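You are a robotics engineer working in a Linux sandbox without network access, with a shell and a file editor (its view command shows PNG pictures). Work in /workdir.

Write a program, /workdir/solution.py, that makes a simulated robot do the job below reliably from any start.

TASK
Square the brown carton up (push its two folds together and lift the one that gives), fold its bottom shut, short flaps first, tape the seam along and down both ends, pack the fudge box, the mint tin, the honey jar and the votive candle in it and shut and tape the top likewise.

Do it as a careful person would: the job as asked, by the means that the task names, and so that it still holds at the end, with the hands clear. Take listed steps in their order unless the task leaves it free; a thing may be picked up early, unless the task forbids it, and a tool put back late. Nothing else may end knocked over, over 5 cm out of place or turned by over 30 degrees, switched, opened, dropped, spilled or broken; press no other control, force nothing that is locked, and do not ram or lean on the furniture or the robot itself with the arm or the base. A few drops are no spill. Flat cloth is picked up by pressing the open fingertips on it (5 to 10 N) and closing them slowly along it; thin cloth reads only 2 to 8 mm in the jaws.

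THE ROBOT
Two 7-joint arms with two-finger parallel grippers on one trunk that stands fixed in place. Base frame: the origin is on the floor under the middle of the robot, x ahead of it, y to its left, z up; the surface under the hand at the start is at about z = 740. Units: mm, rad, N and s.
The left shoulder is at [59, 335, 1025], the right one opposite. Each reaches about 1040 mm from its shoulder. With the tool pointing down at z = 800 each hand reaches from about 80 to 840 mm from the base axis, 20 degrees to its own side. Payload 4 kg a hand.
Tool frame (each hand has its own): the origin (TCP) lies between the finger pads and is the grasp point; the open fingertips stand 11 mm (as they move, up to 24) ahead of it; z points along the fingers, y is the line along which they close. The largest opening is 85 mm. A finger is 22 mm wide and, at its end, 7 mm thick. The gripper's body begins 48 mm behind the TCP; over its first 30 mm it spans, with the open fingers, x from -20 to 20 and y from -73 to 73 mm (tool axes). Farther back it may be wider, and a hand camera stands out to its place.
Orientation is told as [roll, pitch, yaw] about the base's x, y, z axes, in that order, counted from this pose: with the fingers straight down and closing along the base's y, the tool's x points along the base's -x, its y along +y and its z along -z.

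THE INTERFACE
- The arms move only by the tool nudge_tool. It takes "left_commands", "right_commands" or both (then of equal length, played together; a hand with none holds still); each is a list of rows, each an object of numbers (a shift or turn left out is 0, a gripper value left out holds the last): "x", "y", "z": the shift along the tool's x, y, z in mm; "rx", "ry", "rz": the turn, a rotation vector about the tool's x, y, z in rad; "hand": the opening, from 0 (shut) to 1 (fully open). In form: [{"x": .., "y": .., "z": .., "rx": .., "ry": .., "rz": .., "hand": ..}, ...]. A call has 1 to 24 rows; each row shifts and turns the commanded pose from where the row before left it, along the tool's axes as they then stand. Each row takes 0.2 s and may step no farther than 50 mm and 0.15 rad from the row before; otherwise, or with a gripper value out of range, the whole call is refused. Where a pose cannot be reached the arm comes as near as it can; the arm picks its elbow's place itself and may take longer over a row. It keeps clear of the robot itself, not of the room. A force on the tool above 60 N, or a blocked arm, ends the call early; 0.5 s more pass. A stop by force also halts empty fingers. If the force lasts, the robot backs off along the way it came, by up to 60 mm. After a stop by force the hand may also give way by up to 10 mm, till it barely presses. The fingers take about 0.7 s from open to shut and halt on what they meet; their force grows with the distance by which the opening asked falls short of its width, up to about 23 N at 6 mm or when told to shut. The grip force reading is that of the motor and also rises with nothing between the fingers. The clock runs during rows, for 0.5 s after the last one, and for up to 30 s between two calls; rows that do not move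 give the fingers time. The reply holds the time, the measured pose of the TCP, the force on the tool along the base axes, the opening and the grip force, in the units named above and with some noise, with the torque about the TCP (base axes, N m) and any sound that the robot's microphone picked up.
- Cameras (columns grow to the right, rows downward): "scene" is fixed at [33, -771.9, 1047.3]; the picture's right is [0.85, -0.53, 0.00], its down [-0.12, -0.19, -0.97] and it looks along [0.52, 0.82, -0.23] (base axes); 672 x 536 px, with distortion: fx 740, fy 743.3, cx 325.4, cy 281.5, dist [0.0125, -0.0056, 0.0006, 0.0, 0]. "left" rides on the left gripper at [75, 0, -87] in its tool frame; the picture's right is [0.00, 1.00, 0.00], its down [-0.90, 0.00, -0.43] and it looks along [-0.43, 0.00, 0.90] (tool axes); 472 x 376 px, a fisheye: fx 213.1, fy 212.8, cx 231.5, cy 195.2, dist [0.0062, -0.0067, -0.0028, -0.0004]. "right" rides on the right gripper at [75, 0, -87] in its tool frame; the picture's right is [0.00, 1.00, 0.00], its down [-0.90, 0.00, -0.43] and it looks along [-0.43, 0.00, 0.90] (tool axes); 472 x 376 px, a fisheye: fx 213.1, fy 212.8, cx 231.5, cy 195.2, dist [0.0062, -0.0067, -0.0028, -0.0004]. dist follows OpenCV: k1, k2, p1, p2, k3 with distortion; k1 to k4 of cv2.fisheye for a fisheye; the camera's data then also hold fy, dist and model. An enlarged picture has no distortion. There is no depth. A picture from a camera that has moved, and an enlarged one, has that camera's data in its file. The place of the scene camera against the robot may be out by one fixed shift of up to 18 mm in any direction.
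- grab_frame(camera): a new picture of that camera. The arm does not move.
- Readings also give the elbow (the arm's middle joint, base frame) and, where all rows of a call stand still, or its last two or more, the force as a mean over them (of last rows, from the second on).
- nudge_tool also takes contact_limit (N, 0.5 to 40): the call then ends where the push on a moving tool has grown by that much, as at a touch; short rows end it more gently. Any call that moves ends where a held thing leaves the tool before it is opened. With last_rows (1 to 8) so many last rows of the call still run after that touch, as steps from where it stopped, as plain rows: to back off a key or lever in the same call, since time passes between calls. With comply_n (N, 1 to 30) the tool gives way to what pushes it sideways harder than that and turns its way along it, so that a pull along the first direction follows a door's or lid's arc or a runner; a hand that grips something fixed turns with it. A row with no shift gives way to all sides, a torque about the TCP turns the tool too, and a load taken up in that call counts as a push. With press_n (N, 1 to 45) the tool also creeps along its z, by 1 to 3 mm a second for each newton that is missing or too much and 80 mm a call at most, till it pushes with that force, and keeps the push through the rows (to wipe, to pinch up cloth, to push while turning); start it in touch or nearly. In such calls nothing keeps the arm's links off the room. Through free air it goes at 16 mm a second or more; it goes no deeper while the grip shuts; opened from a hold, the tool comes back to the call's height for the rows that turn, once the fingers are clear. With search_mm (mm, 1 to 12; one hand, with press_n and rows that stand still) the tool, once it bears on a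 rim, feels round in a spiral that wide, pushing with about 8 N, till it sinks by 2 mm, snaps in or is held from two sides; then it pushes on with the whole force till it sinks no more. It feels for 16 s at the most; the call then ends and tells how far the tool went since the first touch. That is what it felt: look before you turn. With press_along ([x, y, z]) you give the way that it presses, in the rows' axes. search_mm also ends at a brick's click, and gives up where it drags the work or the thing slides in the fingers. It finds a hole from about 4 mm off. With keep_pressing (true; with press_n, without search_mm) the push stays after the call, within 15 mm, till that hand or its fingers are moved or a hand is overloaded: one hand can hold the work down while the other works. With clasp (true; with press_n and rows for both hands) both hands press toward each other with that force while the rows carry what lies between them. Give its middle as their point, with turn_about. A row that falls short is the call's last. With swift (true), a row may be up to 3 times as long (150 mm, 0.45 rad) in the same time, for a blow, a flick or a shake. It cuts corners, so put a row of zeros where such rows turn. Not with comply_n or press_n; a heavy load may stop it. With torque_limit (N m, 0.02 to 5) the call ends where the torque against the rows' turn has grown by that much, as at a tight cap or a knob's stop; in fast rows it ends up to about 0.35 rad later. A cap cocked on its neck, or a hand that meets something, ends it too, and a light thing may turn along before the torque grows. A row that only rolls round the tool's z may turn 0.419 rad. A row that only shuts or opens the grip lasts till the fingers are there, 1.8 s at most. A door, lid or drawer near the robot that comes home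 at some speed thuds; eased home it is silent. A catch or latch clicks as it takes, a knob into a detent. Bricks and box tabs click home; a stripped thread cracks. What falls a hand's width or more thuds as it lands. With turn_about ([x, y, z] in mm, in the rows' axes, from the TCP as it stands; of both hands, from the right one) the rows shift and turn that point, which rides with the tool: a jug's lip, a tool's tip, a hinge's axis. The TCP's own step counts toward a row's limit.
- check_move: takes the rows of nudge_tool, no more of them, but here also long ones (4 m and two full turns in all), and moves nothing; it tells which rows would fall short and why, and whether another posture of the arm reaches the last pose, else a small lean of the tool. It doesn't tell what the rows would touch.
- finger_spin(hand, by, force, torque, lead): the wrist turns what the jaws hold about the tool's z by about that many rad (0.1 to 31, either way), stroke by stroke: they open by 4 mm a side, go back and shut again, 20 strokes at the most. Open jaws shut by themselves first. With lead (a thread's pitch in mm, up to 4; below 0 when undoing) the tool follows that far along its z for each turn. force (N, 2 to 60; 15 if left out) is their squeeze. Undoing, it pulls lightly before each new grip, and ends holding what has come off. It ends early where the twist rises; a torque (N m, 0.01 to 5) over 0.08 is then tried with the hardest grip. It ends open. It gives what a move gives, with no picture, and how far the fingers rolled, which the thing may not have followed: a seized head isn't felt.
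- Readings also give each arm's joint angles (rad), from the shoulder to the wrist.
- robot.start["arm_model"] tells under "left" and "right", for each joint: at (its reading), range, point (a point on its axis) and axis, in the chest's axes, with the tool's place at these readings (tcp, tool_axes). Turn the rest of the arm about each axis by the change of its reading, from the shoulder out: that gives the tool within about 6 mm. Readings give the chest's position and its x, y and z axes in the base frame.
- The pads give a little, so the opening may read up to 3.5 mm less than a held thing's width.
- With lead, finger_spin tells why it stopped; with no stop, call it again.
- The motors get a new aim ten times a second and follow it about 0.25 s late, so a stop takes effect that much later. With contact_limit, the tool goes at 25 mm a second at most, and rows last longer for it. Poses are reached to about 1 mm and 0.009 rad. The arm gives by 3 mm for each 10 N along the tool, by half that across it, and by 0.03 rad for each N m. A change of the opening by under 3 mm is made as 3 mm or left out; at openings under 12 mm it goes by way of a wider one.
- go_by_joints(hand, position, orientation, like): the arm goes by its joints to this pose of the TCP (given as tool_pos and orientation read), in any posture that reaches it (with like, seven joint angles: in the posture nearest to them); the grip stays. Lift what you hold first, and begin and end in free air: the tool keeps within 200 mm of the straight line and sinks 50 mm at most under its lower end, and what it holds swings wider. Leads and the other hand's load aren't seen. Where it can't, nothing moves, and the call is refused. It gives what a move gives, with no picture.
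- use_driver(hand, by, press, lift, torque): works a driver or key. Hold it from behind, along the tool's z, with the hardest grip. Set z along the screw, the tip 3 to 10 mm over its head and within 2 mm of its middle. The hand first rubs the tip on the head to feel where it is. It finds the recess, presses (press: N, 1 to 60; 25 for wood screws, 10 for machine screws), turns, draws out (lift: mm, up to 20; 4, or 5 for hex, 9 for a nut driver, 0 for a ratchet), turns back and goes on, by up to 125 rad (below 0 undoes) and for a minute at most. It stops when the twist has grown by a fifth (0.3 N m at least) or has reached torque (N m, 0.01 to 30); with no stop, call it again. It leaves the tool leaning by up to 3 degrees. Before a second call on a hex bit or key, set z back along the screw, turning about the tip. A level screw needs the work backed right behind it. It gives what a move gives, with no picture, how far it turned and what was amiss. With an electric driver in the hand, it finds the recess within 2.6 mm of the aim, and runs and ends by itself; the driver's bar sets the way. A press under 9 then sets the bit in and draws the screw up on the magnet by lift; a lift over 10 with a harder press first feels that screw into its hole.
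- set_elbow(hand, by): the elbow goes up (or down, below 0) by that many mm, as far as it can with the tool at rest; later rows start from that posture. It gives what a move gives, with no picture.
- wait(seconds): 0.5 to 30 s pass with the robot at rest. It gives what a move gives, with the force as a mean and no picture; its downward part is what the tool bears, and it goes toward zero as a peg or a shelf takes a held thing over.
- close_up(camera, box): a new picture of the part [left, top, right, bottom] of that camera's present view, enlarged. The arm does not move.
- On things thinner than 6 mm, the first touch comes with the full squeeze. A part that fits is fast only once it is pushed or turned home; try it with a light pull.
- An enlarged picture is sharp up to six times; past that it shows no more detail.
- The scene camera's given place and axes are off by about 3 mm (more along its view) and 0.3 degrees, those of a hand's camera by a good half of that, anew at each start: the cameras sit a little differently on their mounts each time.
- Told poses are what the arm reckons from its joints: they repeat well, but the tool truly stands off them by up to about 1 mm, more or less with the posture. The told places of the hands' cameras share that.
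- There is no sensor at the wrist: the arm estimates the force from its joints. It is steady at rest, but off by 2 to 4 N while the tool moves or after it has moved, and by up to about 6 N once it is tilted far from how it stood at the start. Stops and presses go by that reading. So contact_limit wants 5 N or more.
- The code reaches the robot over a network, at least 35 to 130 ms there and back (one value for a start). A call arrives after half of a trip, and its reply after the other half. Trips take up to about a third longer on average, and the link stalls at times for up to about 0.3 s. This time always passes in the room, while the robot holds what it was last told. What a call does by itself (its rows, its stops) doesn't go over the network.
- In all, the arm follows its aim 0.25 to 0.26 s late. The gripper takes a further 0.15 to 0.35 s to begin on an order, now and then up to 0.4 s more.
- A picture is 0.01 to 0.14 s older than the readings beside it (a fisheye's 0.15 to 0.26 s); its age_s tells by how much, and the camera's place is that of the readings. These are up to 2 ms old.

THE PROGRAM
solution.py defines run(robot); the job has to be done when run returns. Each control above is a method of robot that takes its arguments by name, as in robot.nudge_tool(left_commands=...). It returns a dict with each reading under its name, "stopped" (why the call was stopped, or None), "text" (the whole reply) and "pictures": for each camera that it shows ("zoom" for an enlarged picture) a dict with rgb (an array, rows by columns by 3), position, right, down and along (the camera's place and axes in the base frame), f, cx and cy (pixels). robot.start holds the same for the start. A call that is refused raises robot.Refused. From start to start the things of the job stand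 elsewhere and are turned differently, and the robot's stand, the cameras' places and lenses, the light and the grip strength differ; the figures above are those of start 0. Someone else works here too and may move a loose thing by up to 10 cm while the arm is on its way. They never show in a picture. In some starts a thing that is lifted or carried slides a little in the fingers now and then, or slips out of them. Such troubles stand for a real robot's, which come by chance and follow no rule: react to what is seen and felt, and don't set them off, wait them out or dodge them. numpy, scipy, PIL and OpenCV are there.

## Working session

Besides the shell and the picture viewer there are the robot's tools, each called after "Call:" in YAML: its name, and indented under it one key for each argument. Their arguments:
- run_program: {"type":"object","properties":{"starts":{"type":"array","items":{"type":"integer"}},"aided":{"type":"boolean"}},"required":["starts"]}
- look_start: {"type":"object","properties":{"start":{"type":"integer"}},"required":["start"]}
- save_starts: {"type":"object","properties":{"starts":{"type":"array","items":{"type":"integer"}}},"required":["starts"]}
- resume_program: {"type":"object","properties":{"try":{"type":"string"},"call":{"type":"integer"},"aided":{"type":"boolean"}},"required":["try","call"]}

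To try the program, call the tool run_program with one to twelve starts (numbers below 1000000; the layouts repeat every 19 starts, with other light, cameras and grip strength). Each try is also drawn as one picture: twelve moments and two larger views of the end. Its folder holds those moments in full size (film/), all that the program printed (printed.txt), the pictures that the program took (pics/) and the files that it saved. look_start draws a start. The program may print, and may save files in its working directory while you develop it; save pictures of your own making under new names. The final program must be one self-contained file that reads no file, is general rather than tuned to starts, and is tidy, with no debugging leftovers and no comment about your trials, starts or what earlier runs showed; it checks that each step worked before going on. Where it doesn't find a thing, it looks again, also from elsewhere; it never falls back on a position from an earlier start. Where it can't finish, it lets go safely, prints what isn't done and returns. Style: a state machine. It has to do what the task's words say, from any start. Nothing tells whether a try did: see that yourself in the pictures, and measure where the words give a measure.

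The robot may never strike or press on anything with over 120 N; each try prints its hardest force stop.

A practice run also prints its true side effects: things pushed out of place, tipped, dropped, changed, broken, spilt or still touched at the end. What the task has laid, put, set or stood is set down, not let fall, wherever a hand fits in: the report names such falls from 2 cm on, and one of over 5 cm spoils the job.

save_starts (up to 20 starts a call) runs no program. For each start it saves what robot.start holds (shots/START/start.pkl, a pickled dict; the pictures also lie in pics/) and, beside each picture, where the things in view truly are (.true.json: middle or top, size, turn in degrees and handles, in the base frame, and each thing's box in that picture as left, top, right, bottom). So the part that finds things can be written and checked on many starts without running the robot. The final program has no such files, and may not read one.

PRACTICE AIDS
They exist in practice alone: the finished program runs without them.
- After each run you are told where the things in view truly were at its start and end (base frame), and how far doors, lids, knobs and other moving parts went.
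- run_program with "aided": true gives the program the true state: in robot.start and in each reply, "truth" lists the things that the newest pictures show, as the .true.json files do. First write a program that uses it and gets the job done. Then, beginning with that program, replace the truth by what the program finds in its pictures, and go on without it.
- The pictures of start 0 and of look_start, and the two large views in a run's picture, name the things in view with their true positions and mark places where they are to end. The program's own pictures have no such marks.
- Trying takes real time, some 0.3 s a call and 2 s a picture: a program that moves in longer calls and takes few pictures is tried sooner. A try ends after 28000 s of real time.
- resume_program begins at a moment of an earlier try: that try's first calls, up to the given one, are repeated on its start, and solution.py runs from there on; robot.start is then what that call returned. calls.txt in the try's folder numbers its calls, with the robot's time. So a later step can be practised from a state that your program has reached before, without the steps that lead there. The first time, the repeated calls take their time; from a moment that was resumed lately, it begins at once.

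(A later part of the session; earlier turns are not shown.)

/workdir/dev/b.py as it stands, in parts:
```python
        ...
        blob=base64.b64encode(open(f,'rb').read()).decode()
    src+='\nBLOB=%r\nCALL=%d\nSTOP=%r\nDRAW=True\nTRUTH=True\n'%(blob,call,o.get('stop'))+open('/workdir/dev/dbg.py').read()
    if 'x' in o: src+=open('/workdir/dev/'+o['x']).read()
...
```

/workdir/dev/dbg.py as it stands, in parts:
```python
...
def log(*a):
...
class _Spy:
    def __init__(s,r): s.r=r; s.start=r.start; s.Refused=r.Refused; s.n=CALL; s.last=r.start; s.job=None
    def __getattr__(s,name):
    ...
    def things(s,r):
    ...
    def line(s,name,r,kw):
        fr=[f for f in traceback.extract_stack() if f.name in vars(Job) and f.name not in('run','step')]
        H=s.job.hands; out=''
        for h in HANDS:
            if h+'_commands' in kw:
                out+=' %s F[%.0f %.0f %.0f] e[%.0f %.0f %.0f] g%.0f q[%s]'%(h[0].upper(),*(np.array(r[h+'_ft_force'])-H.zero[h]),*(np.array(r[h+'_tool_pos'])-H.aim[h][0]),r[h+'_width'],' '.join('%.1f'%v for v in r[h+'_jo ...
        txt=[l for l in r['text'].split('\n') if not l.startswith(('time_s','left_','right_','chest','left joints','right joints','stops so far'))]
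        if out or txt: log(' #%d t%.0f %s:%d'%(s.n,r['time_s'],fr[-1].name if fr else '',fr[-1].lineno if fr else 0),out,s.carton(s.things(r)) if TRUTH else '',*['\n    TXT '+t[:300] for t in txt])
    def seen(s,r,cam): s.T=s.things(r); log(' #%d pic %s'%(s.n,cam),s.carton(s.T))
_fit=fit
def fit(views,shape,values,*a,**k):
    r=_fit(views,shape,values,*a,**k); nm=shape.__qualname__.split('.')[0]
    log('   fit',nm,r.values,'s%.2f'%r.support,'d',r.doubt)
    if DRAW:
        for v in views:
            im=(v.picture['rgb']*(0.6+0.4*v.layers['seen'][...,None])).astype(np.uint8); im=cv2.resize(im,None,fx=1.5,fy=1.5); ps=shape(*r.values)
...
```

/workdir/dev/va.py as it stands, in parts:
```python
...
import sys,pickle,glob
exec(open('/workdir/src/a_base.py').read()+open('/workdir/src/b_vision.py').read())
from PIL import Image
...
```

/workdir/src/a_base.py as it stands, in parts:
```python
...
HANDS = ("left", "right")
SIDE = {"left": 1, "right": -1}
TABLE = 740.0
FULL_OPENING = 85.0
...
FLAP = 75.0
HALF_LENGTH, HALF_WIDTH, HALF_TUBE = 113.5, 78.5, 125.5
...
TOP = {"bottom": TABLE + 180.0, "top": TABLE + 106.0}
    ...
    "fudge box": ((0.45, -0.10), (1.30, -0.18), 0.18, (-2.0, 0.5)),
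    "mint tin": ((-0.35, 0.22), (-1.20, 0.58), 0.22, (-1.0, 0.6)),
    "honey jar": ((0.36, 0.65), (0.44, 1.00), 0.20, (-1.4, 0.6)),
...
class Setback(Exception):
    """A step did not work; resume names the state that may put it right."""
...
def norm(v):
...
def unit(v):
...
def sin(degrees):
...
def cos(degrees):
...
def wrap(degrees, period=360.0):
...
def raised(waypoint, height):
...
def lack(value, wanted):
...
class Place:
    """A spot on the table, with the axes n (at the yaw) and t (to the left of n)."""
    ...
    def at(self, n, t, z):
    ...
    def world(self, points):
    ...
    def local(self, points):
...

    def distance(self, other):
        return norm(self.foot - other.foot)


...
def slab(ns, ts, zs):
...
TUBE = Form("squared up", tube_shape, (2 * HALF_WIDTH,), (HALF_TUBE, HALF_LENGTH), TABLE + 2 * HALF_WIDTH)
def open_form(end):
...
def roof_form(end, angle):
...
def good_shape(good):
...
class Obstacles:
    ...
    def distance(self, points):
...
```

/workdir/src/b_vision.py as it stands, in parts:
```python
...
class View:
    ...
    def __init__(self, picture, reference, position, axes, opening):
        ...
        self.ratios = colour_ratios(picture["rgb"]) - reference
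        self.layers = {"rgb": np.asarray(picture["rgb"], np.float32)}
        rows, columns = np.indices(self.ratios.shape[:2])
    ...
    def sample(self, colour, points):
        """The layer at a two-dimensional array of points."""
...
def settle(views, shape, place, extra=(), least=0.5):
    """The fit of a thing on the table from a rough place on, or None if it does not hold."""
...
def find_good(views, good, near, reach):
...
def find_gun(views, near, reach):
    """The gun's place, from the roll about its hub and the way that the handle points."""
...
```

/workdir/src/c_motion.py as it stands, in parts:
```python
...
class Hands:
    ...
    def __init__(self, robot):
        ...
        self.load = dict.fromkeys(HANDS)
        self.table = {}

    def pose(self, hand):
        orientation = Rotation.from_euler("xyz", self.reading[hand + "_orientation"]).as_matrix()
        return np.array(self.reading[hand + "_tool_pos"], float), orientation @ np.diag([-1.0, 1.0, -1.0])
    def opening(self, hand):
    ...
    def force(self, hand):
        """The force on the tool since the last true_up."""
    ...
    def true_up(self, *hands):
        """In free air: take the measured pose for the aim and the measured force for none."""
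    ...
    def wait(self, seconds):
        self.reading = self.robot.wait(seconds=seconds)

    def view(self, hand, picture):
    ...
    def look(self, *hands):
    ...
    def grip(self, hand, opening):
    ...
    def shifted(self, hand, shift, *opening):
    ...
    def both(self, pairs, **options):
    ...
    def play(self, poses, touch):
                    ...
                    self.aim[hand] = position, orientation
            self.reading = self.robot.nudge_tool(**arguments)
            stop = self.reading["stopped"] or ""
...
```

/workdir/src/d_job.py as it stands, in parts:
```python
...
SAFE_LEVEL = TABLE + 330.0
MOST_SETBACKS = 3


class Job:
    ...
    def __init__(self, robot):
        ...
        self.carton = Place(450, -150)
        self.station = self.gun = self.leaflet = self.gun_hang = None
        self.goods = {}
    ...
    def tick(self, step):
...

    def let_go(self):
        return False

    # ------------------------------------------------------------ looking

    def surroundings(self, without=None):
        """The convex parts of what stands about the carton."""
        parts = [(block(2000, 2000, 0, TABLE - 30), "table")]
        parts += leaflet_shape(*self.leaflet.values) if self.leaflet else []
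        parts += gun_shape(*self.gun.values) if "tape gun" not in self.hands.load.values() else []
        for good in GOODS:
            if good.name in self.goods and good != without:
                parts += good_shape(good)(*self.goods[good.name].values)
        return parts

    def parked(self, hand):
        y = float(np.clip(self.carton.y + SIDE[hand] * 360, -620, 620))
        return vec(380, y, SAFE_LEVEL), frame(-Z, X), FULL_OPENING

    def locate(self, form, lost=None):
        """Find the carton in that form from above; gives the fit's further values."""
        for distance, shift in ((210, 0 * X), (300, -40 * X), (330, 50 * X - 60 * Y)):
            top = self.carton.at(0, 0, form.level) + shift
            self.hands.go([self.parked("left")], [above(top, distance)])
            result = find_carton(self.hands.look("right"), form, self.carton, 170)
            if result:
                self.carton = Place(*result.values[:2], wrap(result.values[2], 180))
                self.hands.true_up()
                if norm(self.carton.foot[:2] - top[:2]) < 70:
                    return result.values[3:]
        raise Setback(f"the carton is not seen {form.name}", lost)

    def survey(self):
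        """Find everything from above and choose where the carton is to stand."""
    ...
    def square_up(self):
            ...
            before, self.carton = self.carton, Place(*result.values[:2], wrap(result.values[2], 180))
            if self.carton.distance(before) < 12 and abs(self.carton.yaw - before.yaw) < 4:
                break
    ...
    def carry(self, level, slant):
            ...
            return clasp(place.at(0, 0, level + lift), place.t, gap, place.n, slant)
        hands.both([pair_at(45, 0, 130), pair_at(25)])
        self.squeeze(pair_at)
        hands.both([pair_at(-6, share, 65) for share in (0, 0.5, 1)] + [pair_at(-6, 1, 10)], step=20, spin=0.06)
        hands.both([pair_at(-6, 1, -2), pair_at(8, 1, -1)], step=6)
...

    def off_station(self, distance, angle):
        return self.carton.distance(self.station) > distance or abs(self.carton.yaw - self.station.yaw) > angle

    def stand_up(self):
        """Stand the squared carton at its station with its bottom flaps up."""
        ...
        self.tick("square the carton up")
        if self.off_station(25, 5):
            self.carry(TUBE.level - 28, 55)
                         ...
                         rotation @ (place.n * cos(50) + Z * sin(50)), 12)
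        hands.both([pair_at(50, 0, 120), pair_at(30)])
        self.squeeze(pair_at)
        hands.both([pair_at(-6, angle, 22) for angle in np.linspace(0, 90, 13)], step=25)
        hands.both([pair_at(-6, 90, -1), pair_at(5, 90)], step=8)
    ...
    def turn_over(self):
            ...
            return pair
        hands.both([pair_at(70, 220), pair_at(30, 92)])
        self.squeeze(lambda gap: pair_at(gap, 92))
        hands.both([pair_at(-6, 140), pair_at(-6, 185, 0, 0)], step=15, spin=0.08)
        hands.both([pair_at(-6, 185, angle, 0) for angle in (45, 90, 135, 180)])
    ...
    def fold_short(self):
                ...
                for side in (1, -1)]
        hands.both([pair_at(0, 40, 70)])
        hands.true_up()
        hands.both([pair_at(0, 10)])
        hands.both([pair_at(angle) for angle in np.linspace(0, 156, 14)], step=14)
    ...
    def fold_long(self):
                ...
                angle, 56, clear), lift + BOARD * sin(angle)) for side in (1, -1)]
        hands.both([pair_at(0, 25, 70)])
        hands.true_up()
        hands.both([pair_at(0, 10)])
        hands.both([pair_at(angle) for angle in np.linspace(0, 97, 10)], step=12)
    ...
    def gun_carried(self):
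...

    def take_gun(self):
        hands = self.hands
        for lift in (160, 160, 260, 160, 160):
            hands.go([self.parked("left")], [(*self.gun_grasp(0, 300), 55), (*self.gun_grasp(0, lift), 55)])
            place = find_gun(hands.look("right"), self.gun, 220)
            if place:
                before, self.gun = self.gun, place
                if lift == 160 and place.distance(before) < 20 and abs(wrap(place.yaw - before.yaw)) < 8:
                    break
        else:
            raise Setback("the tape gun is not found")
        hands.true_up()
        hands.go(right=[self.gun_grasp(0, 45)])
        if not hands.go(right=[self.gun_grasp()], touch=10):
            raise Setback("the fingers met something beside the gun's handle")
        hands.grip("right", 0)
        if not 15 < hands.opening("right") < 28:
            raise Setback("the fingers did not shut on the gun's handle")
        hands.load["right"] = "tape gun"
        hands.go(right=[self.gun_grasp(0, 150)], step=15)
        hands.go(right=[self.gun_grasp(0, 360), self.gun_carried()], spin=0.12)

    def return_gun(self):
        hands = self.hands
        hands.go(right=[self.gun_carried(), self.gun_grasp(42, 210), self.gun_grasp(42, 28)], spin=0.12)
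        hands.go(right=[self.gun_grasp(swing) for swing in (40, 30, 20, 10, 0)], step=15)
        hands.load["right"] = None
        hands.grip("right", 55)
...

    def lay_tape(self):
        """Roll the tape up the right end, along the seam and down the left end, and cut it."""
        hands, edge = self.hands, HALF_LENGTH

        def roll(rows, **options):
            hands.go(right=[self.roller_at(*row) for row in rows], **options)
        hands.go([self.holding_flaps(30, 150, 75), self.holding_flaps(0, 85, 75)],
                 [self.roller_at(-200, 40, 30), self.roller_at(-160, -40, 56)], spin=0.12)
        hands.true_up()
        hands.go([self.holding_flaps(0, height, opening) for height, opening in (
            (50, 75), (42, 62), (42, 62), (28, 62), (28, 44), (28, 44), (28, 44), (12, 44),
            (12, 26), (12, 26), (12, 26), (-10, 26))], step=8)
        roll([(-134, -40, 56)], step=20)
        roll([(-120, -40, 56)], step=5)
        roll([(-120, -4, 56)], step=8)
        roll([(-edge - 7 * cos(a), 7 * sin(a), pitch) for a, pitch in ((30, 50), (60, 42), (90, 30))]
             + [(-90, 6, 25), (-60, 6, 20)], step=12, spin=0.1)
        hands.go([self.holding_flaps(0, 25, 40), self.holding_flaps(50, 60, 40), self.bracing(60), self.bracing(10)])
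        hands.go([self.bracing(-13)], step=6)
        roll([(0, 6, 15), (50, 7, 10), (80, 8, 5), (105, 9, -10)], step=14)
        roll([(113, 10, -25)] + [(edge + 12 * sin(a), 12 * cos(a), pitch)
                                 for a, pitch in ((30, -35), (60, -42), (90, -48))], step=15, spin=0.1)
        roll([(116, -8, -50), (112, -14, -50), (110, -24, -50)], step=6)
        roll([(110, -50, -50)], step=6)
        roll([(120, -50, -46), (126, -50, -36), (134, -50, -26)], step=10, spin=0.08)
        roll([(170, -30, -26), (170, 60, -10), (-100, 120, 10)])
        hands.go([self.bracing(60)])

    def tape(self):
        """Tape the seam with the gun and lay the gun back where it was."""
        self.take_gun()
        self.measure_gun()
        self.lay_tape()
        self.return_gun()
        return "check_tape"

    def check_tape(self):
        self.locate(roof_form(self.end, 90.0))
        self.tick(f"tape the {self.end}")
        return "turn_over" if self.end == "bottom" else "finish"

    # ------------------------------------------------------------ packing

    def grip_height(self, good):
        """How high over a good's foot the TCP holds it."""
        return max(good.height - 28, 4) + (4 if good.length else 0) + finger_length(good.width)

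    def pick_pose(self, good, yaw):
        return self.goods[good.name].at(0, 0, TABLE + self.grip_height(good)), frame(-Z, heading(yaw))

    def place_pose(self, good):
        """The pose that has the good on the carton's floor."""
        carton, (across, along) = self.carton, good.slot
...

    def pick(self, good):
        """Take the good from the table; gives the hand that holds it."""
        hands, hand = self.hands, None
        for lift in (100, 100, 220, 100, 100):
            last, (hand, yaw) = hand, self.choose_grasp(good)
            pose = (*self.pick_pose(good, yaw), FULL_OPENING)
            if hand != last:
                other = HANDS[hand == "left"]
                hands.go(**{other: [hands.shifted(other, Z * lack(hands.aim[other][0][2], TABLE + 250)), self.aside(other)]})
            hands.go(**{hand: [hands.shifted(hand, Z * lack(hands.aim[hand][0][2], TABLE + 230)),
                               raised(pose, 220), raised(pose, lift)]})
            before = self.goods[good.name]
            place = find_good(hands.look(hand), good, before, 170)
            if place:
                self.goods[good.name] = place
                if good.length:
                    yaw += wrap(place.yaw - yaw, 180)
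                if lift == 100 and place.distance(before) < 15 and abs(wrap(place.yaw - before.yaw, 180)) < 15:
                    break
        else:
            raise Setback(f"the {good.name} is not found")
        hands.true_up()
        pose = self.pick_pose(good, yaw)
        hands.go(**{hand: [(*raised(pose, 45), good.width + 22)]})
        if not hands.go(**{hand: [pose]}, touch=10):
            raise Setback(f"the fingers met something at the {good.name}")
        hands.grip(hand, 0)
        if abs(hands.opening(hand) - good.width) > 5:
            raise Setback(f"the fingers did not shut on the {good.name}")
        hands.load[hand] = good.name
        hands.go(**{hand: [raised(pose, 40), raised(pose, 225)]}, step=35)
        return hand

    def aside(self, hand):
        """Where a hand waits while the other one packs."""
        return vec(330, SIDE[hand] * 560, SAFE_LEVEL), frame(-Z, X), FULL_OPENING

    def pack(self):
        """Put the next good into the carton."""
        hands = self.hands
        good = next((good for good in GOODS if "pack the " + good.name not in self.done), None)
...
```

```bash
cd /workdir; python3 - <<'EOF'
import re
p='src/c_motion.py'; s=open(p).read()
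s=s.replace("""        self.table = {}

""","""        self.table = {}
        self.sounds = []

""",1)
s=s.replace("""        self.reading = self.robot.wait(seconds=seconds)
""","""        self.take(self.robot.wait(seconds=seconds))

    def take(self, reading):
        self.reading = reading
        self.sounds += re.findall(r"heard: ([^\\n]*)", reading["text"])

    def heard(self, sound):
        return any(sound in line for line in self.sounds)
""",1)
s=s.replace("self.reading = self.robot.nudge_tool(**arguments)","self.take(self.robot.nudge_tool(**arguments))")
open(p,'w').write(s)

p='src/a_base.py'; s=open(p).read()
s=s.replace('"mint tin": ((-0.35, 0.22), (-1.20, 0.58), 0.22, (-1.0, 0.6)),','"mint tin": ((-0.25, 0.27), (-1.20, 0.58), 0.22, (-1.4, 0.6)),')
open(p,'w').write(s)

p='src/d_job.py'; s=open(p).read()
s=s.replace('''    def let_go(self):
        return False
''','''    def let_go(self):
        """Lay down what the hands hold and take them clear of everything; False if that fails."""
        hands = self.hands
        try:
            hands.wait(0.5)
            self.rise("right" if hands.load["right"] == GUN else "left")
            self.rise("left" if hands.load["right"] == GUN else "right")
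            for hand, load in hands.load.items():
                if load == GUN:
                    self.return_gun()
                elif load:
                    self.put_back(hand)
        except (Setback, self.robot.Refused) as setback:
            print(f"letting go: {setback}")
            return False
        return True

    def rise(self, hand):
        """Take a hand off the carton's side, or off what its fingers are round, and up."""
        hands = self.hands
        position, axes = hands.aim[hand] = hands.pose(hand)
        outside = self.carton.local(position)[:2]
        outside -= np.clip(outside, (-HALF_WIDTH, -HALF_LENGTH), (HALF_WIDTH, HALF_LENGTH))
        if hands.load[hand] == GUN:
            position = position - 25 * self.carton.t * (position[2] < SAFE_LEVEL - 100)
        elif hands.opening(hand) < 8 and norm(outside) > 1 and position[2] < TOP[self.end] + FLAP:
            position = position + 20 * unit(outside[0] * self.carton.n + outside[1] * self.carton.t)
        height = lack(position[2], TOP[self.end] + FLAP + (190 if hands.load[hand] == GUN else 70))
        hands.go(**{hand: [(position, axes), (position + Z * height, axes)]}, step=30)
''')
s=s.replace('"tape gun"','GUN')
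s=s.replace('MOST_SETBACKS = 3','MOST_SETBACKS = 3\nGUN = "tape gun"')

# gun approach
a=s.index('    def take_gun(self):'); b=s.index('    def return_gun(self):')
s=s[:a]+'''    def take_gun(self):
        hands = self.hands
        for lift in (160, 160, 260, 160, 160):
            hands.go([self.parked("left")], [(*self.gun_grasp(0, 300), 55), (*self.gun_grasp(0, lift), 55)])
            place = find_gun(hands.look("right"), self.gun, 220)
            if place:
                before, self.gun = self.gun, place
                if lift == 160 and place.close_to(before, 20, 8):
                    break
        else:
            raise Setback("the tape gun is not found")
        hands.true_up()
        for lift in (50, 0):
            if not hands.go(right=[self.gun_grasp(0, lift)], touch=10):
                raise Setback("the fingers met something beside the gun's handle")
            result = settle(hands.look("right"), gun_shape, self.gun, least=0.4)
            if not result or not self.gun.close_to(Place(*result.values), 8, 4):
                raise Setback("the tape gun has been moved")
        hands.grip("right", 0)
        if not 15 < hands.opening("right") < 28:
            hands.grip("right", 55)
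            raise Setback("the fingers did not shut on the gun's handle")
        hands.load["right"] = GUN
        hands.go(right=[self.gun_grasp(0, 150)], step=15)
        hands.go(right=[self.gun_grasp(0, 360), self.gun_carried()], spin=0.12)

'''+s[b:]

a=s.index('    def lay_tape(self):'); b=s.index('    def tape(self):')
s=s[:a]+'''    def lay_tape(self):
        """Roll the tape up the right end, along the seam and down the left end, and cut it."""
        hands, carton, edge = self.hands, self.carton, HALF_LENGTH
        deeper = np.zeros(3)

        def roll(rows, **options):
            hands.go(right=[(position + deeper, axes) for position, axes in (self.roller_at(*row) for row in rows)],
                     **options)

        def bear(row, way, force):
            for _ in range(3):
                missing = force + hands.force("right") @ way
                if abs(missing) < 2:
                    break
                deeper[:] += way * np.clip(missing, -2, 4)
                roll([row], step=5)
        hands.go([self.holding_flaps(30, 150, 75), self.holding_flaps(0, 85, 75)],
                 [self.roller_at(-200, 40, 30), self.roller_at(-160, -40, 56)], spin=0.12)
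        hands.true_up()
        hands.go([self.holding_flaps(0, height, opening) for height, opening in (
            (50, 75), (42, 62), (42, 62), (28, 62), (28, 44), (28, 44), (28, 44), (12, 44),
            (12, 26), (12, 26), (12, 26), (-10, 26))], step=8)
        hands.sounds.clear()
        roll([(-134, -40, 56)], step=20)
        roll([(-118, -40, 56)], step=5)
        bear((-118, -40, 56), carton.t, 7)
        roll([(-118, -4, 56)], step=8)
        if not hands.heard("rip"):
            raise Setback("the tape has not taken on the end wall")
        roll([(-edge - 7 * cos(a), 7 * sin(a), pitch) for a, pitch in ((30, 50), (60, 42), (90, 30))]
             + [(-90, 6, 25)], step=12, spin=0.1)
        deeper[:] = 0
        bear((-90, 6, 25), -Z, 7)
        roll([(-60, 6, 20)], step=12)
        hands.go([self.holding_flaps(0, 25, 40), self.holding_flaps(50, 60, 40), self.bracing(60), self.bracing(10)])
        hands.go([self.bracing(-13)], step=6)
        roll([(0, 6, 15), (50, 7, 10), (80, 8, 5), (105, 9, -10)], step=14)
        roll([(113, 10, -25)] + [(edge + 12 * sin(a), 12 * cos(a), pitch)
                                 for a, pitch in ((30, -35), (60, -42), (90, -48))], step=15, spin=0.1)
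        roll([(116, -8, -50), (112, -14, -50), (110, -24, -50)], step=6)
        bear((110, -24, -50), -carton.t, 8)
        roll([(110, -50, -50)], step=6)
        hands.sounds.clear()
        roll([(120, -50, -46), (126, -50, -36), (134, -50, -26)], step=10, spin=0.08)
        for row in ((170, -30, -26), (180, -20, -12), (190, 0, 0)):
            if not hands.heard("snap"):
                roll([row], step=15, spin=0.08)
        roll([(170, -30, -26), (170, 60, -10), (-100, 120, 10)])
        hands.go([self.bracing(60)])

'''+s[b:]

a=s.index('    def check_tape(self):'); b=s.index('    # ------------------------------------------------------------ packing')
s=s[:a]+'''    def check_tape(self):
        """See that the tape lies along the whole seam and down both ends."""
        hands, level = self.hands, TOP[self.end]
        self.locate(roof_form(self.end, 90.0))
        carton = self.carton
        parts = {"seam": (hands.look("right")[0], np.arange(-100, 101, 5), (level,))}
        hands.both([[above(carton.at(0, SIDE[hand] * 270, level), 170) for hand in HANDS]])
        for hand, view in zip(HANDS, hands.look(*HANDS)):
            parts[hand + " end"] = view, (SIDE[hand] * HALF_LENGTH,), level - np.arange(12, 33, 4)
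        for name, (view, ts, zs) in parts.items():
            if taped_share(view, carton, ts, zs) < 0.85:
                raise Setback(f"the tape does not lie on the {name}", "tape")
        self.tick(f"tape the {self.end}")
        return "turn_over" if self.end == "bottom" else "finish"

'''+s[b:]

a=s.index('    def pick(self, good):'); b=s.index('    def aside(self, hand):')
s=s[:a]+'''    def pick(self, good):
        """Take the good from the table; gives the hand that holds it."""
        hands, hand = self.hands, None
        for lift in (100, 100, 220, 100, 100):
            last, (hand, yaw) = hand, self.choose_grasp(good)
            pose = (*self.pick_pose(good, yaw), FULL_OPENING)
            if hand != last:
                other = HANDS[hand == "left"]
                hands.go(**{other: [hands.shifted(other, Z * lack(hands.aim[other][0][2], TABLE + 250)), self.aside(other)]})
            hands.go(**{hand: [hands.shifted(hand, Z * lack(hands.aim[hand][0][2], TABLE + 230)),
                               raised(pose, 220), raised(pose, lift)]})
            before = self.goods[good.name]
            place = find_good(hands.look(hand), good, before, 170)
            if place:
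                self.goods[good.name] = place
                yaw += wrap(place.yaw - yaw, 180) if good.length else 0
                if lift == 100 and place.close_to(before, 15, 15 if good.length else 90):
                    break
        else:
            raise Setback(f"the {good.name} is not found")
        hands.true_up()
        pose = self.lifted_from = self.pick_pose(good, yaw)
        for lift in (45, 0):
            if not hands.go(**{hand: [(*raised(pose, lift), good.width + 22)]}, touch=10):
                raise Setback(f"the fingers met something at the {good.name}")
            result = settle(hands.look(hand), good_shape(good), place, least=0.4)
            if not result or not place.close_to(Place(*result.values), 7, 8 if good.length else 90):
                raise Setback(f"the {good.name} has been moved")
        hands.grip(hand, 0)
        if abs(hands.opening(hand) - good.width) > 5:
            hands.grip(hand, good.width + 22)
            raise Setback(f"the fingers did not shut on the {good.name}")
        hands.load[hand] = good.name
        hands.go(**{hand: [raised(pose, 40), raised(pose, 225)]}, step=35)
        return hand

    def put_back(self, hand):
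        """Set a good down where it was taken from."""
        hands, pose = self.hands, self.lifted_from
        hands.go(**{hand: [raised(pose, 235), raised(pose, 70)]})
        hands.go(**{hand: [pose]}, touch=9)
        hands.load[hand] = None
        hands.grip(hand, hands.opening(hand) + 22)
        hands.go(**{hand: [raised(pose, 235)]})

'''+s[b:]
s=s.replace("self.station = self.gun = self.leaflet = self.gun_hang = None","self.station = self.gun = self.leaflet = self.gun_hang = self.lifted_from = None")
s=s.replace("if self.carton.distance(before) < 12 and abs(self.carton.yaw - before.yaw) < 4:","if self.carton.close_to(before, 12, 4):")
s=s.replace('''    def off_station(self, distance, angle):
        return self.carton.distance(self.station) > distance or abs(self.carton.yaw - self.station.yaw) > angle

''','')
s=s.replace("if self.off_station(25, 5):","if not self.carton.close_to(self.station, 25, 5):")
# a glance from the approach poses
s=s.replace('''    def survey(self):''','''    def glance(self, form):
        """With both hands at the carton, see that it is still where they expect it."""
        result = settle(self.hands.look(*HANDS), form.shape, self.carton, form.extra, least=0.3)
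        self.hands.true_up()
        return result

    def survey(self):''')
s=s.replace('''        hands.both([pair_at(0, 40, 70)])
        hands.true_up()
''','''        hands.both([pair_at(0, 40, 70)])
        self.glance(open_form(self.end))
''')
s=s.replace('''        hands.both([pair_at(0, 25, 70)])
        hands.true_up()
''','''        hands.both([pair_at(0, 25, 70)])
        self.glance(roof_form(self.end, 0.0))
''')
s=s.replace('''        hands.both([pair_at(50, 0, 120), pair_at(30)])
''','''        hands.both([pair_at(50, 0, 120), pair_at(30)])
        self.glance(TUBE)
''')
s=s.replace('''        hands.both([pair_at(70, 220), pair_at(30, 92)])
''','''        hands.both([pair_at(70, 220), pair_at(30, 92)])
        self.glance(roof_form("bottom", 90.0))
''')
s=s.replace('''        hands.both([pair_at(45, 0, 130), pair_at(25)])
''','''        hands.both([pair_at(45, 0, 130), pair_at(25)])
        self.glance(TUBE)
''')
open(p,'w').write(s)

p='src/a_base.py'; s=open(p).read()
s=s.replace('''    def distance(self, other):
        return norm(self.foot - other.foot)
''','''    def close_to(self, other, distance, angle):
        return norm(self.foot - other.foot) <= distance and abs(wrap(self.yaw - other.yaw, 180)) <= angle
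''')
open(p,'w').write(s)

p='src/b_vision.py'; s=open(p).read()
s=s.rstrip('\n')+'''


def taped_share(view, carton, alongs, heights):
    """At how many of these places the seam's middle is yellower than the card to both sides."""
    def yellow(ns):
        points = carton.world(slab(ns, alongs, heights)).reshape(len(ns), -1, 3)
        return view.sample("yellow", points).mean(axis=0)
    card = np.minimum(yellow((-50, -45, -40)), yellow((40, 45, 50)))
    return float(np.mean(np.minimum(yellow((-12, -8, -4)), yellow((4, 8, 12))) > card + 0.17))

'''
s=s.replace('''self.layers = {"rgb": np.asarray(picture["rgb"], np.float32)}''','''self.layers = {"rgb": np.asarray(picture["rgb"], np.float32),
                       "yellow": self.ratios[..., 1].astype(np.float32)}''')
open(p,'w').write(s)

p='dev/dbg.py'; s=open(p).read()
s=s.replace("""        H=s.job.hands; out=''
""","""        H=s.job.hands; out=''
        for n,x in s.things(r).items():
            if n in('fudge box','mint tin','honey jar','votive candle','green tape gun','leaflet'):
                c=np.array(x['centre'],float); o=s.P.get(n); held=[h for h in HANDS if H.load[h] and H.load[h] in n]
                if held:
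                    p,R=np.array(r[held[0]+'_tool_pos']),Rotation.from_euler('xyz',r[held[0]+'_orientation']).as_matrix()@np.diag([-1.,1,-1]); c=R.T@(c-p); key=n+' held'; o=s.P.get(key); s.P.pop(n,None)
                    if o is None or norm(c-o)>3: log('    HELD',n,c,'tilt',x.get('tilt')); s.P[key]=c
                else:
                    s.P.pop(n+' held',None)
                    if o is None and c[2]<800 and n in s.K or o is not None and norm(c-o)>3: log('    MOVED' if o is not None else '    LAID',n,o,c,'yaw',x.get('yaw'),'tilt',x.get('tilt'))
                    if o is None or norm(c-o)>3: s.P[n]=c
                    s.K.add(n)
""")
s=s.replace("s.job=None","s.job=None; s.P={}; s.K=set()")
s+='''
_ts=taped_share
def taped_share(*a):
    r=_ts(*a); log('   taped %.2f'%r); return r
'''
open(p,'w').write(s)
EOF
grep -n "distance(" src/d_job.py; python3 dev/b.py
```

```text
(no output)
```

Call:
run_program:
  starts: [0,3,6,8]
  aided: true

```text
start 0: the program ran to its end; ended at 698 s after 366 calls; force stops 0; side effects: none; picture: runs/048_start0/film.png
truly, at the start (base frame, mm): brown carton middle [431.0, -118.0, 742.0], turned -86.0 degrees; fudge box middle [534.0, 71.0, 755.0], turned -25.0 degrees; brown carton inside top [386.0, -121.0, 818.0], turned -86.0 degrees; mint tin middle [408.0, 101.0, 752.0], turned 139.0 degrees; honey jar middle [459.0, 184.0, 761.0], turned -97.0 degrees; votive candle middle [539.0, 175.0, 759.0], turned -90.0 degrees; brown carton back top flap middle [530.0, -261.0, 751.0], turned to 0.0 degrees (shut 90.0, open 0.0); brown carton back wall middle [442.0, -268.0, 751.0], turned to 178.0 degrees (shut 90.0, open 0.0); brown carton right top flap middle [529.0, -296.0, 744.0],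 turned to -0.0 degrees (shut 90.0, open 0.0); brown carton right wall middle [444.0, -303.0, 744.0], turned to 2.0 degrees (shut 90.0, open 0.0); brown carton front top flap middle [519.0, -112.0, 742.0], turned to 0.0 degrees (shut 90.0, open 0.0); brown carton left top flap middle [513.0, -77.0, 748.0], turned to 0.0 degrees (shut 90.0, open 0.0); brown carton left wall middle [428.0, -83.0, 748.0], turned to 2.0 degrees (shut 90.0, open 0.0); brown carton back bottom flap middle [353.0, -274.0, 751.0], turned to 0.0 degrees (shut 90.0, open 0.0); brown carton right bottom flap middle [360.0, -309.0, 744.0], turned to -0.0 degrees (shut 90.0, open 0.0); brown carton front bottom flap middle [342.0, -125.0, 742.0], turned to 0.0 degrees (shut 90.0, open 0.0)
truly, at the end (base frame, mm): brown carton middle [531.0, -196.0, 792.0], turned -90.0 degrees; green tape gun middle [534.0, -520.0, 769.0], turned 37.0 degrees; brown carton left top flap middle [455.0, -126.0, 839.0], turned to 90.7 degrees (shut 90.0, open 0.0); brown carton right top flap middle [454.0, -273.0, 839.0], turned to 90.7 degrees (shut 90.0, open 0.0); brown carton left wall middle [453.0, -88.0, 792.0], turned to 87.9 degrees (shut 90.0, open 0.0); brown carton right wall middle [455.0, -311.0, 792.0], turned to 87.9 degrees (shut 90.0, open 0.0); brown carton back top flap middle [416.0, -203.0, 843.0], turned to 90.2 degrees (shut 90.0, open 0.0); brown carton front top flap middle [493.0, -197.0, 843.0], turned to 90.3 degrees (shut 90.0, open 0.0)
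truly, parts that move: brown carton back top flap turns from 90 (shut) to 0 (open) degrees: 0 at the start, 0 to 90.4 on the way, 90.2 at the end; brown carton back wall turns from 90 (shut) to 0 (open) degrees: 178 at the start, 45 to 178 on the way, 92.1 at the end; brown carton right top flap turns from 90 (shut) to 0 (open) degrees: -0 at the start, -0 to 150.7 on the way, 90.7 at the end; brown carton right wall turns from 90 (shut) to 0 (open) degrees: 2 at the start, 2 to 135 on the way, 87.9 at the end; brown carton front top flap turns from 90 (shut) to 0 (open) degrees: 0 at the start, -1.5 to 90.4 on the way, 90.3 at the end; brown carton left top flap turns from 90 (shut) to 0 (open) degrees: 0 at the start, 0 to 150.8 on the way, 90.7 at the end; brown carton left wall turns from 90 (shut) to 0 (open) degrees: 2 at the start, 2 to 135 on the way, 87.9 at the end; brown carton back bottom flap turns from 90 (shut) to 0 (open) degrees: 0 at the start, 0 to 90.5 on the way, 90 at the end
square_up (bottom): the flat carton is not where it was
tape (bottom): the tape gun slipped out of the right hand
check_tape (bottom): the tape does not lie on the seam
The carton is packed and taped.

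start 3: the program ran to its end; ended at 417 s after 196 calls; force stops 0; side effects: none; picture: runs/048_start3/film.png
truly, at the start (base frame, mm): brown carton middle [392.0, -99.0, 742.0], turned -86.0 degrees; fudge box middle [490.0, 198.0, 755.0], turned 110.0 degrees; brown carton inside top [348.0, -103.0, 818.0], turned -86.0 degrees; mint tin middle [384.0, 156.0, 752.0], turned -149.0 degrees; honey jar middle [376.0, 245.0, 761.0], turned 41.0 degrees; votive candle middle [620.0, 64.0, 759.0], turned -145.0 degrees; brown carton back top flap middle [492.0, -242.0, 751.0], turned to 0.0 degrees (shut 90.0, open 0.0); brown carton back wall middle [403.0, -249.0, 751.0], turned to 178.0 degrees (shut 90.0, open 0.0); brown carton front top flap middle [481.0, -93.0, 742.0], turned to 0.0 degrees (shut 90.0, open 0.0); brown carton left top flap middle [474.0, -58.0, 748.0], turned to 0.0 degrees (shut 90.0, open 0.0); brown carton back bottom flap middle [315.0, -256.0, 751.0], turned to 0.0 degrees (shut 90.0, open 0.0); brown carton left wall middle [389.0, -64.0, 748.0], turned to 2.0 degrees (shut 90.0, open 0.0); brown carton front bottom flap middle [303.0, -106.0, 742.0], turned to 0.0 degrees (shut 90.0, open 0.0); brown carton left bottom flap middle [305.0, -71.0, 748.0], turned to 0.0 degrees (shut 90.0, open 0.0); green tape gun middle [556.0, -506.0, 769.0], turned 3.0 degrees; leaflet middle [817.0, -114.0, 873.0], turned -91.0 degrees
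truly, at the end (base frame, mm): brown carton middle [364.0, -198.0, 866.0], turned -84.0 degrees; fudge box middle [490.0, 198.0, 755.0], turned 110.0 degrees; brown carton inside top [441.0, -190.0, 911.0], turned -84.0 degrees; mint tin middle [384.0, 156.0, 752.0], turned -149.0 degrees; honey jar middle [376.0, 245.0, 761.0], turned 41.0 degrees; votive candle middle [620.0, 64.0, 759.0], turned -145.0 degrees; brown carton back bottom flap middle [487.0, -192.0, 940.0], turned to 53.3 degrees (shut 90.0, open 0.0); brown carton front bottom flap middle [395.0, -195.0, 940.0], turned to 53.3 degrees (shut 90.0, open 0.0); brown carton left bottom flap middle [432.0, -120.0, 912.0], turned to 92.2 degrees (shut 90.0, open 0.0); brown carton right bottom flap middle [450.0, -267.0, 912.0], turned to 92.1 degrees (shut 90.0, open 0.0); brown carton back wall middle [518.0, -189.0, 866.0], turned to 92.6 degrees (shut 90.0, open 0.0); brown carton left wall middle [430.0, -82.0, 866.0], turned to 87.4 degrees (shut 90.0, open 0.0); brown carton right wall middle [453.0, -305.0, 866.0], turned to 87.4 degrees (shut 90.0, open 0.0); brown carton front top flap middle [365.0, -198.0, 778.0], turned to 1.3 degrees (shut 90.0, open 0.0); brown carton left top flap middle [430.0, -82.0, 782.0], turned to -0.0 degrees (shut 90.0, open 0.0); brown carton right top flap middle [452.0, -305.0, 782.0], turned to 0.1 degrees (shut 90.0, open 0.0)
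truly, parts that move: brown carton back top flap turns from 90 (shut) to 0 (open) degrees: 0 at the start, 0 to 3.6 on the way, 1.5 at the end; brown carton back wall turns from 90 (shut) to 0 (open) degrees: 178 at the start, 45 to 178 on the way, 92.6 at the end; brown carton front top flap turns from 90 (shut) to 0 (open) degrees: 0 at the start, 0 to 1.4 on the way, 1.3 at the end; brown carton left top flap turns from 90 (shut) to 0 (open) degrees: 0 at the start, 0 to 0 on the way, -0 at the end; brown carton back bottom flap turns from 90 (shut) to 0 (open) degrees: 0 at the start, 0 to 90.4 on the way, 53.3 at the end; brown carton left wall turns from 90 (shut) to 0 (open) degrees: 2 at the start, 2 to 135 on the way, 87.4 at the end; brown carton front bottom flap turns from 90 (shut) to 0 (open) degrees: 0 at the start, 0 to 90.4 on the way, 53.3 at the end; brown carton left bottom flap turns from 90 (shut) to 0 (open) degrees: 0 at the start, 0 to 153.3 on the way, 92.2 at the end
tape (bottom): right hand out of reach, approached as far as the arm can: row 1 (row 1: joint 4, 7 at its end (1 is at the shoulder); short by 10.0 mm and 0.035 rad)
tape (bottom): right hand out of reach, approached as far as the arm can: row 1 (row 1: joint 4 at its end (1 is at the shoulder); short by 10.0 mm and 0.035 rad)
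tape (bottom): right hand out of reach, approached as far as the arm can: row 1 (row 1: joint 4 at its end (1 is at the shoulder); short by 11.0 mm and 0.035 rad)
tape (bottom): the tape has not taken on the end wall
Not done: tape the bottom, turn the carton over, pack the fudge box, pack the mint tin, pack the honey jar, pack the votive candle, fold the top shut, tape the top

start 6: the program ran to its end; ended at 341 s after 172 calls; force stops 0; side effects: none; picture: runs/048_start6/film.png
truly, at the start (base frame, mm): brown carton middle [435.0, -125.0, 742.0], turned -90.0 degrees; fudge box middle [465.0, 105.0, 755.0], turned -111.0 degrees; brown carton inside top [390.0, -125.0, 818.0], turned -90.0 degrees; mint tin middle [608.0, -8.0, 752.0], turned -43.0 degrees; honey jar middle [637.0, 164.0, 761.0], turned -59.0 degrees; votive candle middle [367.0, 227.0, 759.0], turned -26.0 degrees; brown carton back top flap middle [524.0, -275.0, 751.0], turned to 0.0 degrees (shut 90.0, open 0.0); brown carton back wall middle [435.0, -275.0, 751.0], turned to 178.0 degrees (shut 90.0, open 0.0); brown carton front top flap middle [524.0, -125.0, 742.0], turned to 0.0 degrees (shut 90.0, open 0.0); brown carton left top flap middle [520.0, -90.0, 748.0], turned to 0.0 degrees (shut 90.0, open 0.0); brown carton left wall middle [435.0, -90.0, 748.0], turned to 2.0 degrees (shut 90.0, open 0.0); brown carton back bottom flap middle [346.0, -275.0, 751.0], turned to 0.0 degrees (shut 90.0, open 0.0); brown carton front bottom flap middle [346.0, -125.0, 742.0], turned to 0.0 degrees (shut 90.0, open 0.0); brown carton left bottom flap middle [350.0, -90.0, 748.0], turned to 0.0 degrees (shut 90.0, open 0.0); leaflet middle [779.0, -200.0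, 873.0], turned -90.0 degrees; green tape gun middle [439.0, -541.0, 769.0], turned 10.0 degrees
truly, at the end (base frame, mm): brown carton middle [362.0, -202.0, 866.0], turned -85.0 degrees; fudge box middle [465.0, 105.0, 755.0], turned -111.0 degrees; brown carton inside top [439.0, -196.0, 911.0], turned -85.0 degrees; mint tin middle [608.0, -8.0, 752.0], turned -43.0 degrees; honey jar middle [637.0, 164.0, 761.0], turned -59.0 degrees; votive candle middle [367.0, 227.0, 759.0], turned -26.0 degrees; brown carton front bottom flap middle [393.0, -200.0, 940.0], turned to 53.1 degrees (shut 90.0, open 0.0); brown carton right bottom flap middle [447.0, -272.0, 912.0], turned to 91.1 degrees (shut 90.0, open 0.0); brown carton back bottom flap middle [485.0, -199.0, 940.0], turned to 53.1 degrees (shut 90.0, open 0.0); brown carton left bottom flap middle [431.0, -126.0, 913.0], turned to 90.8 degrees (shut 90.0, open 0.0); brown carton right wall middle [448.0, -311.0, 866.0], turned to 87.4 degrees (shut 90.0, open 0.0); brown carton back wall middle [516.0, -196.0, 866.0], turned to 92.6 degrees (shut 90.0, open 0.0); green tape gun middle [441.0, -542.0, 769.0], turned 13.0 degrees; brown carton left wall middle [430.0, -88.0, 866.0], turned to 87.4 degrees (shut 90.0, open 0.0); brown carton front top flap middle [363.0, -202.0, 778.0], turned to 1.5 degrees (shut 90.0, open 0.0); brown carton right top flap middle [448.0, -311.0, 782.0], turned to -0.0 degrees (shut 90.0, open 0.0)
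truly, parts that move: brown carton back top flap turns from 90 (shut) to 0 (open) degrees: 0 at the start, -0.1 to 1.4 on the way, 1.4 at the end; brown carton back wall turns from 90 (shut) to 0 (open) degrees: 178 at the start, 45 to 178 on the way, 92.6 at the end; brown carton front top flap turns from 90 (shut) to 0 (open) degrees: 0 at the start, 0 to 1.7 on the way, 1.5 at the end; brown carton left top flap turns from 90 (shut) to 0 (open) degrees: 0 at the start, 0 to 0 on the way, 0 at the end; brown carton left wall turns from 90 (shut) to 0 (open) degrees: 2 at the start, 2 to 135 on the way, 87.4 at the end; brown carton back bottom flap turns from 90 (shut) to 0 (open) degrees: 0 at the start, 0 to 90.3 on the way, 53.1 at the end; brown carton front bottom flap turns from 90 (shut) to 0 (open) degrees: 0 at the start, 0 to 90.3 on the way, 53.1 at the end; brown carton left bottom flap turns from 90 (shut) to 0 (open) degrees: 0 at the start, 0 to 150.8 on the way, 90.8 at the end
tape (bottom): the gun is not seen in the hand
tape (bottom): right hand out of reach, approached as far as the arm can: row 1 (row 1: joint 4, 7 at its end (1 is at the shoulder); short by 5.0 mm and 0.0 rad)
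tape (bottom): the gun is not seen in the hand
tape (bottom): the gun is not seen in the hand
Not done: tape the bottom, turn the carton over, pack the fudge box, pack the mint tin, pack the honey jar, pack the votive candle, fold the top shut, tape the top

start 8: the program ran to its end; ended at 74 s after 44 calls; force stops 0; side effects: none; picture: runs/048_start8/film.png
truly, at the start (base frame, mm): brown carton middle [385.0, -75.0, 742.0], turned -90.0 degrees; fudge box middle [570.0, 153.0, 755.0], turned -160.0 degrees; brown carton inside top [340.0, -75.0, 818.0], turned -90.0 degrees; mint tin middle [381.0, 174.0, 752.0], turned -168.0 degrees; honey jar middle [494.0, 275.0, 761.0], turned 158.0 degrees; votive candle middle [243.0, 197.0, 759.0], turned -108.0 degrees; leaflet middle [729.0, -150.0, 873.0], turned -90.0 degrees; brown carton front top flap middle [474.0, -75.0, 742.0], turned to 0.0 degrees (shut 90.0, open 0.0); brown carton left top flap middle [470.0, -40.0, 748.0], turned to 0.0 degrees (shut 90.0, open 0.0); brown carton back top flap middle [474.0, -225.0, 751.0], turned to 0.0 degrees (shut 90.0, open 0.0); brown carton left wall middle [385.0, -40.0, 748.0], turned to 2.0 degrees (shut 90.0, open 0.0); brown carton back wall middle [385.0, -225.0, 751.0], turned to 178.0 degrees (shut 90.0, open 0.0); brown carton left bottom flap middle [300.0, -40.0, 748.0], turned to 0.0 degrees (shut 90.0, open 0.0); brown carton front bottom flap middle [296.0, -75.0, 742.0], turned to 0.0 degrees (shut 90.0, open 0.0); brown carton back bottom flap middle [296.0, -225.0, 751.0], turned to 0.0 degrees (shut 90.0, open 0.0)
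truly, at the end (base frame, mm): brown carton middle [385.0, -75.0, 742.0], turned -90.0 degrees; fudge box middle [570.0, 153.0, 755.0], turned -160.0 degrees; brown carton inside top [340.0, -75.0, 818.0], turned -90.0 degrees; mint tin middle [381.0, 174.0, 752.0], turned -168.0 degrees; honey jar middle [494.0, 275.0, 761.0], turned 158.0 degrees; votive candle middle [243.0, 197.0, 759.0], turned -108.0 degrees; green tape gun middle [389.0, -491.0, 769.0], turned 10.0 degrees; brown carton left wall middle [385.0, -40.0, 748.0], turned to 2.0 degrees (shut 90.0, open 0.0); brown carton left top flap middle [470.0, -40.0, 748.0], turned to 0.0 degrees (shut 90.0, open 0.0); brown carton back wall middle [385.0, -225.0, 751.0], turned to 178.0 degrees (shut 90.0, open 0.0); brown carton left bottom flap middle [300.0, -40.0, 748.0], turned to 0.0 degrees (shut 90.0, open 0.0); brown carton back top flap middle [474.0, -225.0, 751.0], turned to 0.0 degrees (shut 90.0, open 0.0); brown carton back bottom flap middle [296.0, -225.0, 751.0], turned to 0.0 degrees (shut 90.0, open 0.0); brown carton front top flap middle [474.0, -75.0, 742.0], turned to 0.0 degrees (shut 90.0, open 0.0); brown carton front bottom flap middle [296.0, -75.0, 742.0], turned to 0.0 degrees (shut 90.0, open 0.0)
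truly, parts that move: brown carton front top flap turns from 90 (shut) to 0 (open) degrees: 0 at the start, 0 to 0 on the way, 0 at the end; brown carton left top flap turns from 90 (shut) to 0 (open) degrees: 0 at the start, 0 to 0 on the way, 0 at the end; brown carton back top flap turns from 90 (shut) to 0 (open) degrees: 0 at the start, 0 to 0 on the way, 0 at the end; brown carton left wall turns from 90 (shut) to 0 (open) degrees: 2 at the start, 2 to 2 on the way, 2 at the end; brown carton back wall turns from 90 (shut) to 0 (open) degrees: 178 at the start, 178 to 178 on the way, 178 at the end; brown carton left bottom flap turns from 90 (shut) to 0 (open) degrees: 0 at the start, 0 to 0 on the way, 0 at the end; brown carton front bottom flap turns from 90 (shut) to 0 (open) degrees: 0 at the start, 0 to 0 on the way, 0 at the end; brown carton back bottom flap turns from 90 (shut) to 0 (open) degrees: 0 at the start, 0 to 0 on the way, 0 at the end
square_up (bottom): the flat carton is not where it was
square_up (bottom): the flat carton is not where it was
square_up (bottom): the flat carton is not where it was
square_up (bottom): the flat carton is not where it was
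Not done: square the carton up, fold the bottom shut, tape the bottom, turn the carton over, pack the fudge box, pack the mint tin, pack the honey jar, pack the votive candle, fold the top shut, tape the top
```

```bash
cd /workdir; cat > dev/lg.py <<'EOF'
import sys,re,glob
# lg.py run start [from_call to_call] : full lines in range; otherwise brief
r,k=sys.argv[1:3]; f=glob.glob('/workdir/runs/%03d_start%s/log.txt'%(int(r),k))[0]
a,b=(int(sys.argv[3]),int(sys.argv[4])) if len(sys.argv)>4 else (None,None)
n=0
for l in open(f):
    m=re.match(r' #(\d+)',l)
    if m: n=int(m.group(1))
    l=l.rstrip()
    if a is not None:
        if a<=n<=b:
            if 'q' not in sys.argv: l=re.sub(r' q\[[^\]]*\]','',l)
            print(l[:230])
    elif re.match(r'STATE|SETBACK|\s+(MOVED|HELD|LAID|taped)',l) or 'TXT' in l and 'heard: rip' not in l and 'heard: snap' not in l: print('#%d'%n,re.sub(r' station.*','',l)[:200])
EOF
python3 dev/lg.py 48 0
```

```text
#0 STATE survey bottom call 0 carton [ 450. -150.    0.]
#4 STATE square_up bottom call 4 carton [ 438.6 -193.7    4. ]
#8 SETBACK Setback('the flat carton is not where it was')
#11 STATE survey bottom call 11 carton [ 438.6 -193.7    4. ]
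#15 STATE square_up bottom call 15 carton [ 438.8 -193.6    3.9]
#27 STATE stand_up bottom call 27 carton [ 434.6 -184.1    3.1]
#38 STATE fold_short bottom call 38 carton [ 440. -200.    0.]
#49 STATE fold_long bottom call 49 carton [ 442.1 -199.     0.1]
#63 STATE tape bottom call 63 carton [ 444.3 -198.7    4.2]
#73     HELD green tape gun [-60.5   6.9  82.6] tilt 0
#75     TXT stopped in row 6 (right hand): the held thing left the tool; the commanded pose is now the measured one
#75 SETBACK Setback('the tape gun slipped out of the right hand')
#75     LAID green tape gun None [ 528. -525.  769.] yaw 35.0 tilt 0
#79 STATE tape bottom call 79 carton [ 444.3 -198.7    4.2]
#89     HELD green tape gun [-56.6  17.9  57.8] tilt 46
#101     HELD green tape gun [-56.7  21.4  56.6] tilt 91
#104     HELD green tape gun [-56.2  17.7  58.3] tilt 90
#110     HELD green tape gun [-59.1  14.9  55.9] tilt 90
#116     HELD green tape gun [-56.7  17.7  57.9] tilt 45
#118     HELD green tape gun [-68.   17.3   9.2] tilt 1
#119     LAID green tape gun None [ 529. -525.  769.] yaw 36.0 tilt 0
#122 STATE check_tape bottom call 122 carton [ 444.3 -198.7    4.2]
#131    taped 0.05
#131 SETBACK Setback('the tape does not lie on the seam')
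#134 STATE tape bottom call 134 carton [ 446.1 -201.3    4.8]
#144     HELD green tape gun [-56.8  17.3  59.2] tilt 46
#161     HELD green tape gun [-60.1  16.7  60.6] tilt 89
#162     HELD green tape gun [-63.5  11.7  59.1] tilt 91
#164     HELD green tape gun [-61.2  15.9  60.2] tilt 89
#169     HELD green tape gun [-72.6  17.7   8.2] tilt 0
#170     LAID green tape gun None [ 533. -521.  769.] yaw 37.0 tilt 0
#173 STATE check_tape bottom call 173 carton [ 446.1 -201.3    4.8]
#182    taped 1.00
#182    taped 1.00
#182    taped 1.00
#182 STATE turn_over bottom call 182 carton [ 448.  -201.8    5. ]
#196 STATE pack top call 196 carton [ 444.9 -201.7   -0.8]
#207     HELD fudge box [-1.1  0.3 14.6] tilt 0
#214     LAID fudge box None [ 412. -188.  761.] yaw -93.0 tilt 3
#219 STATE pack top call 219 carton [ 444.3 -203.4   -1.5]
#230     HELD mint tin [ 0.7  0.6 12.8] tilt 0
#237     LAID mint tin None [ 440. -276.  760.] yaw -176.0 tilt 0
#242 STATE pack top call 242 carton [ 440.8 -206.8   -0.7]
#253     HELD honey jar [-1.8  0.8 14.7] tilt 0
#260     MOVED mint tin [ 440. -276.  760.] [ 443. -275.  760.] yaw -177.0 tilt 0
#260     LAID honey jar None [ 482. -180.  769.] yaw -164.0 tilt 13
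#261     MOVED honey jar [ 482. -180.  769.] [ 488. -179.  767.] yaw -165.0 tilt 6
#265 STATE pack top call 265 carton [ 442.4 -201.2   -2. ]
#276     HELD votive candle [-2.   0.8 14.3] tilt 0
#282     MOVED mint tin [ 443. -275.  760.] [ 447. -276.  760.] yaw -177.0 tilt 0
#283     MOVED fudge box [ 412. -188.  761.] [ 416. -190.  761.] yaw -91.0 tilt 3
#283     MOVED honey jar [ 488. -179.  767.] [ 493. -180.  767.] yaw -165.0 tilt 6
#283     LAID votive candle None [ 486. -229.  769.] yaw -2.0 tilt 21
#284     MOVED mint tin [ 447. -276.  760.] [ 451. -276.  760.] yaw -177.0 tilt 0
#284     MOVED votive candle [ 486. -229.  769.] [ 490. -230.  766.] yaw 2.0 tilt 8
#288 STATE pack top call 288 carton [ 448.8 -201.3   -1.8]
#288 STATE fold_short top call 288 carton [ 448.8 -201.3   -1.8]
#299 STATE fold_long top call 299 carton [ 455.3 -201.6   -1.6]
#307     MOVED mint tin [ 451. -276.  760.] [ 455. -275.  760.] yaw -175.0 tilt 0
#307     MOVED honey jar [ 493. -180.  767.] [ 495. -177.  766.] yaw -163.0 tilt 6
#307     MOVED votive candle [ 490. -230.  766.] [ 493. -227.  766.] yaw 4.0 tilt 8
#313 STATE tape top call 313 carton [ 455.7 -200.3    0.3]
#323     HELD green tape gun [-56.   17.7  60.1] tilt 47
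#325     HELD green tape gun [-52.2  17.2  64.5] tilt 49
#342     HELD green tape gun [-55.6  14.3  63.2] tilt 91
#344     HELD green tape gun [-53.9  16.8  64.6] tilt 89
#352     HELD green tape gun [-68.7  17.   10.4] tilt 0
#353     LAID green tape gun None [ 534. -520.  769.] yaw 37.0 tilt 0
#356 STATE check_tape top call 356 carton [ 455.7 -200.3    0.3]
#365    taped 1.00
#365    taped 1.00
#365    taped 1.00
#365 STATE finish top call 365 carton [ 455.9 -200.6    1.5]
```

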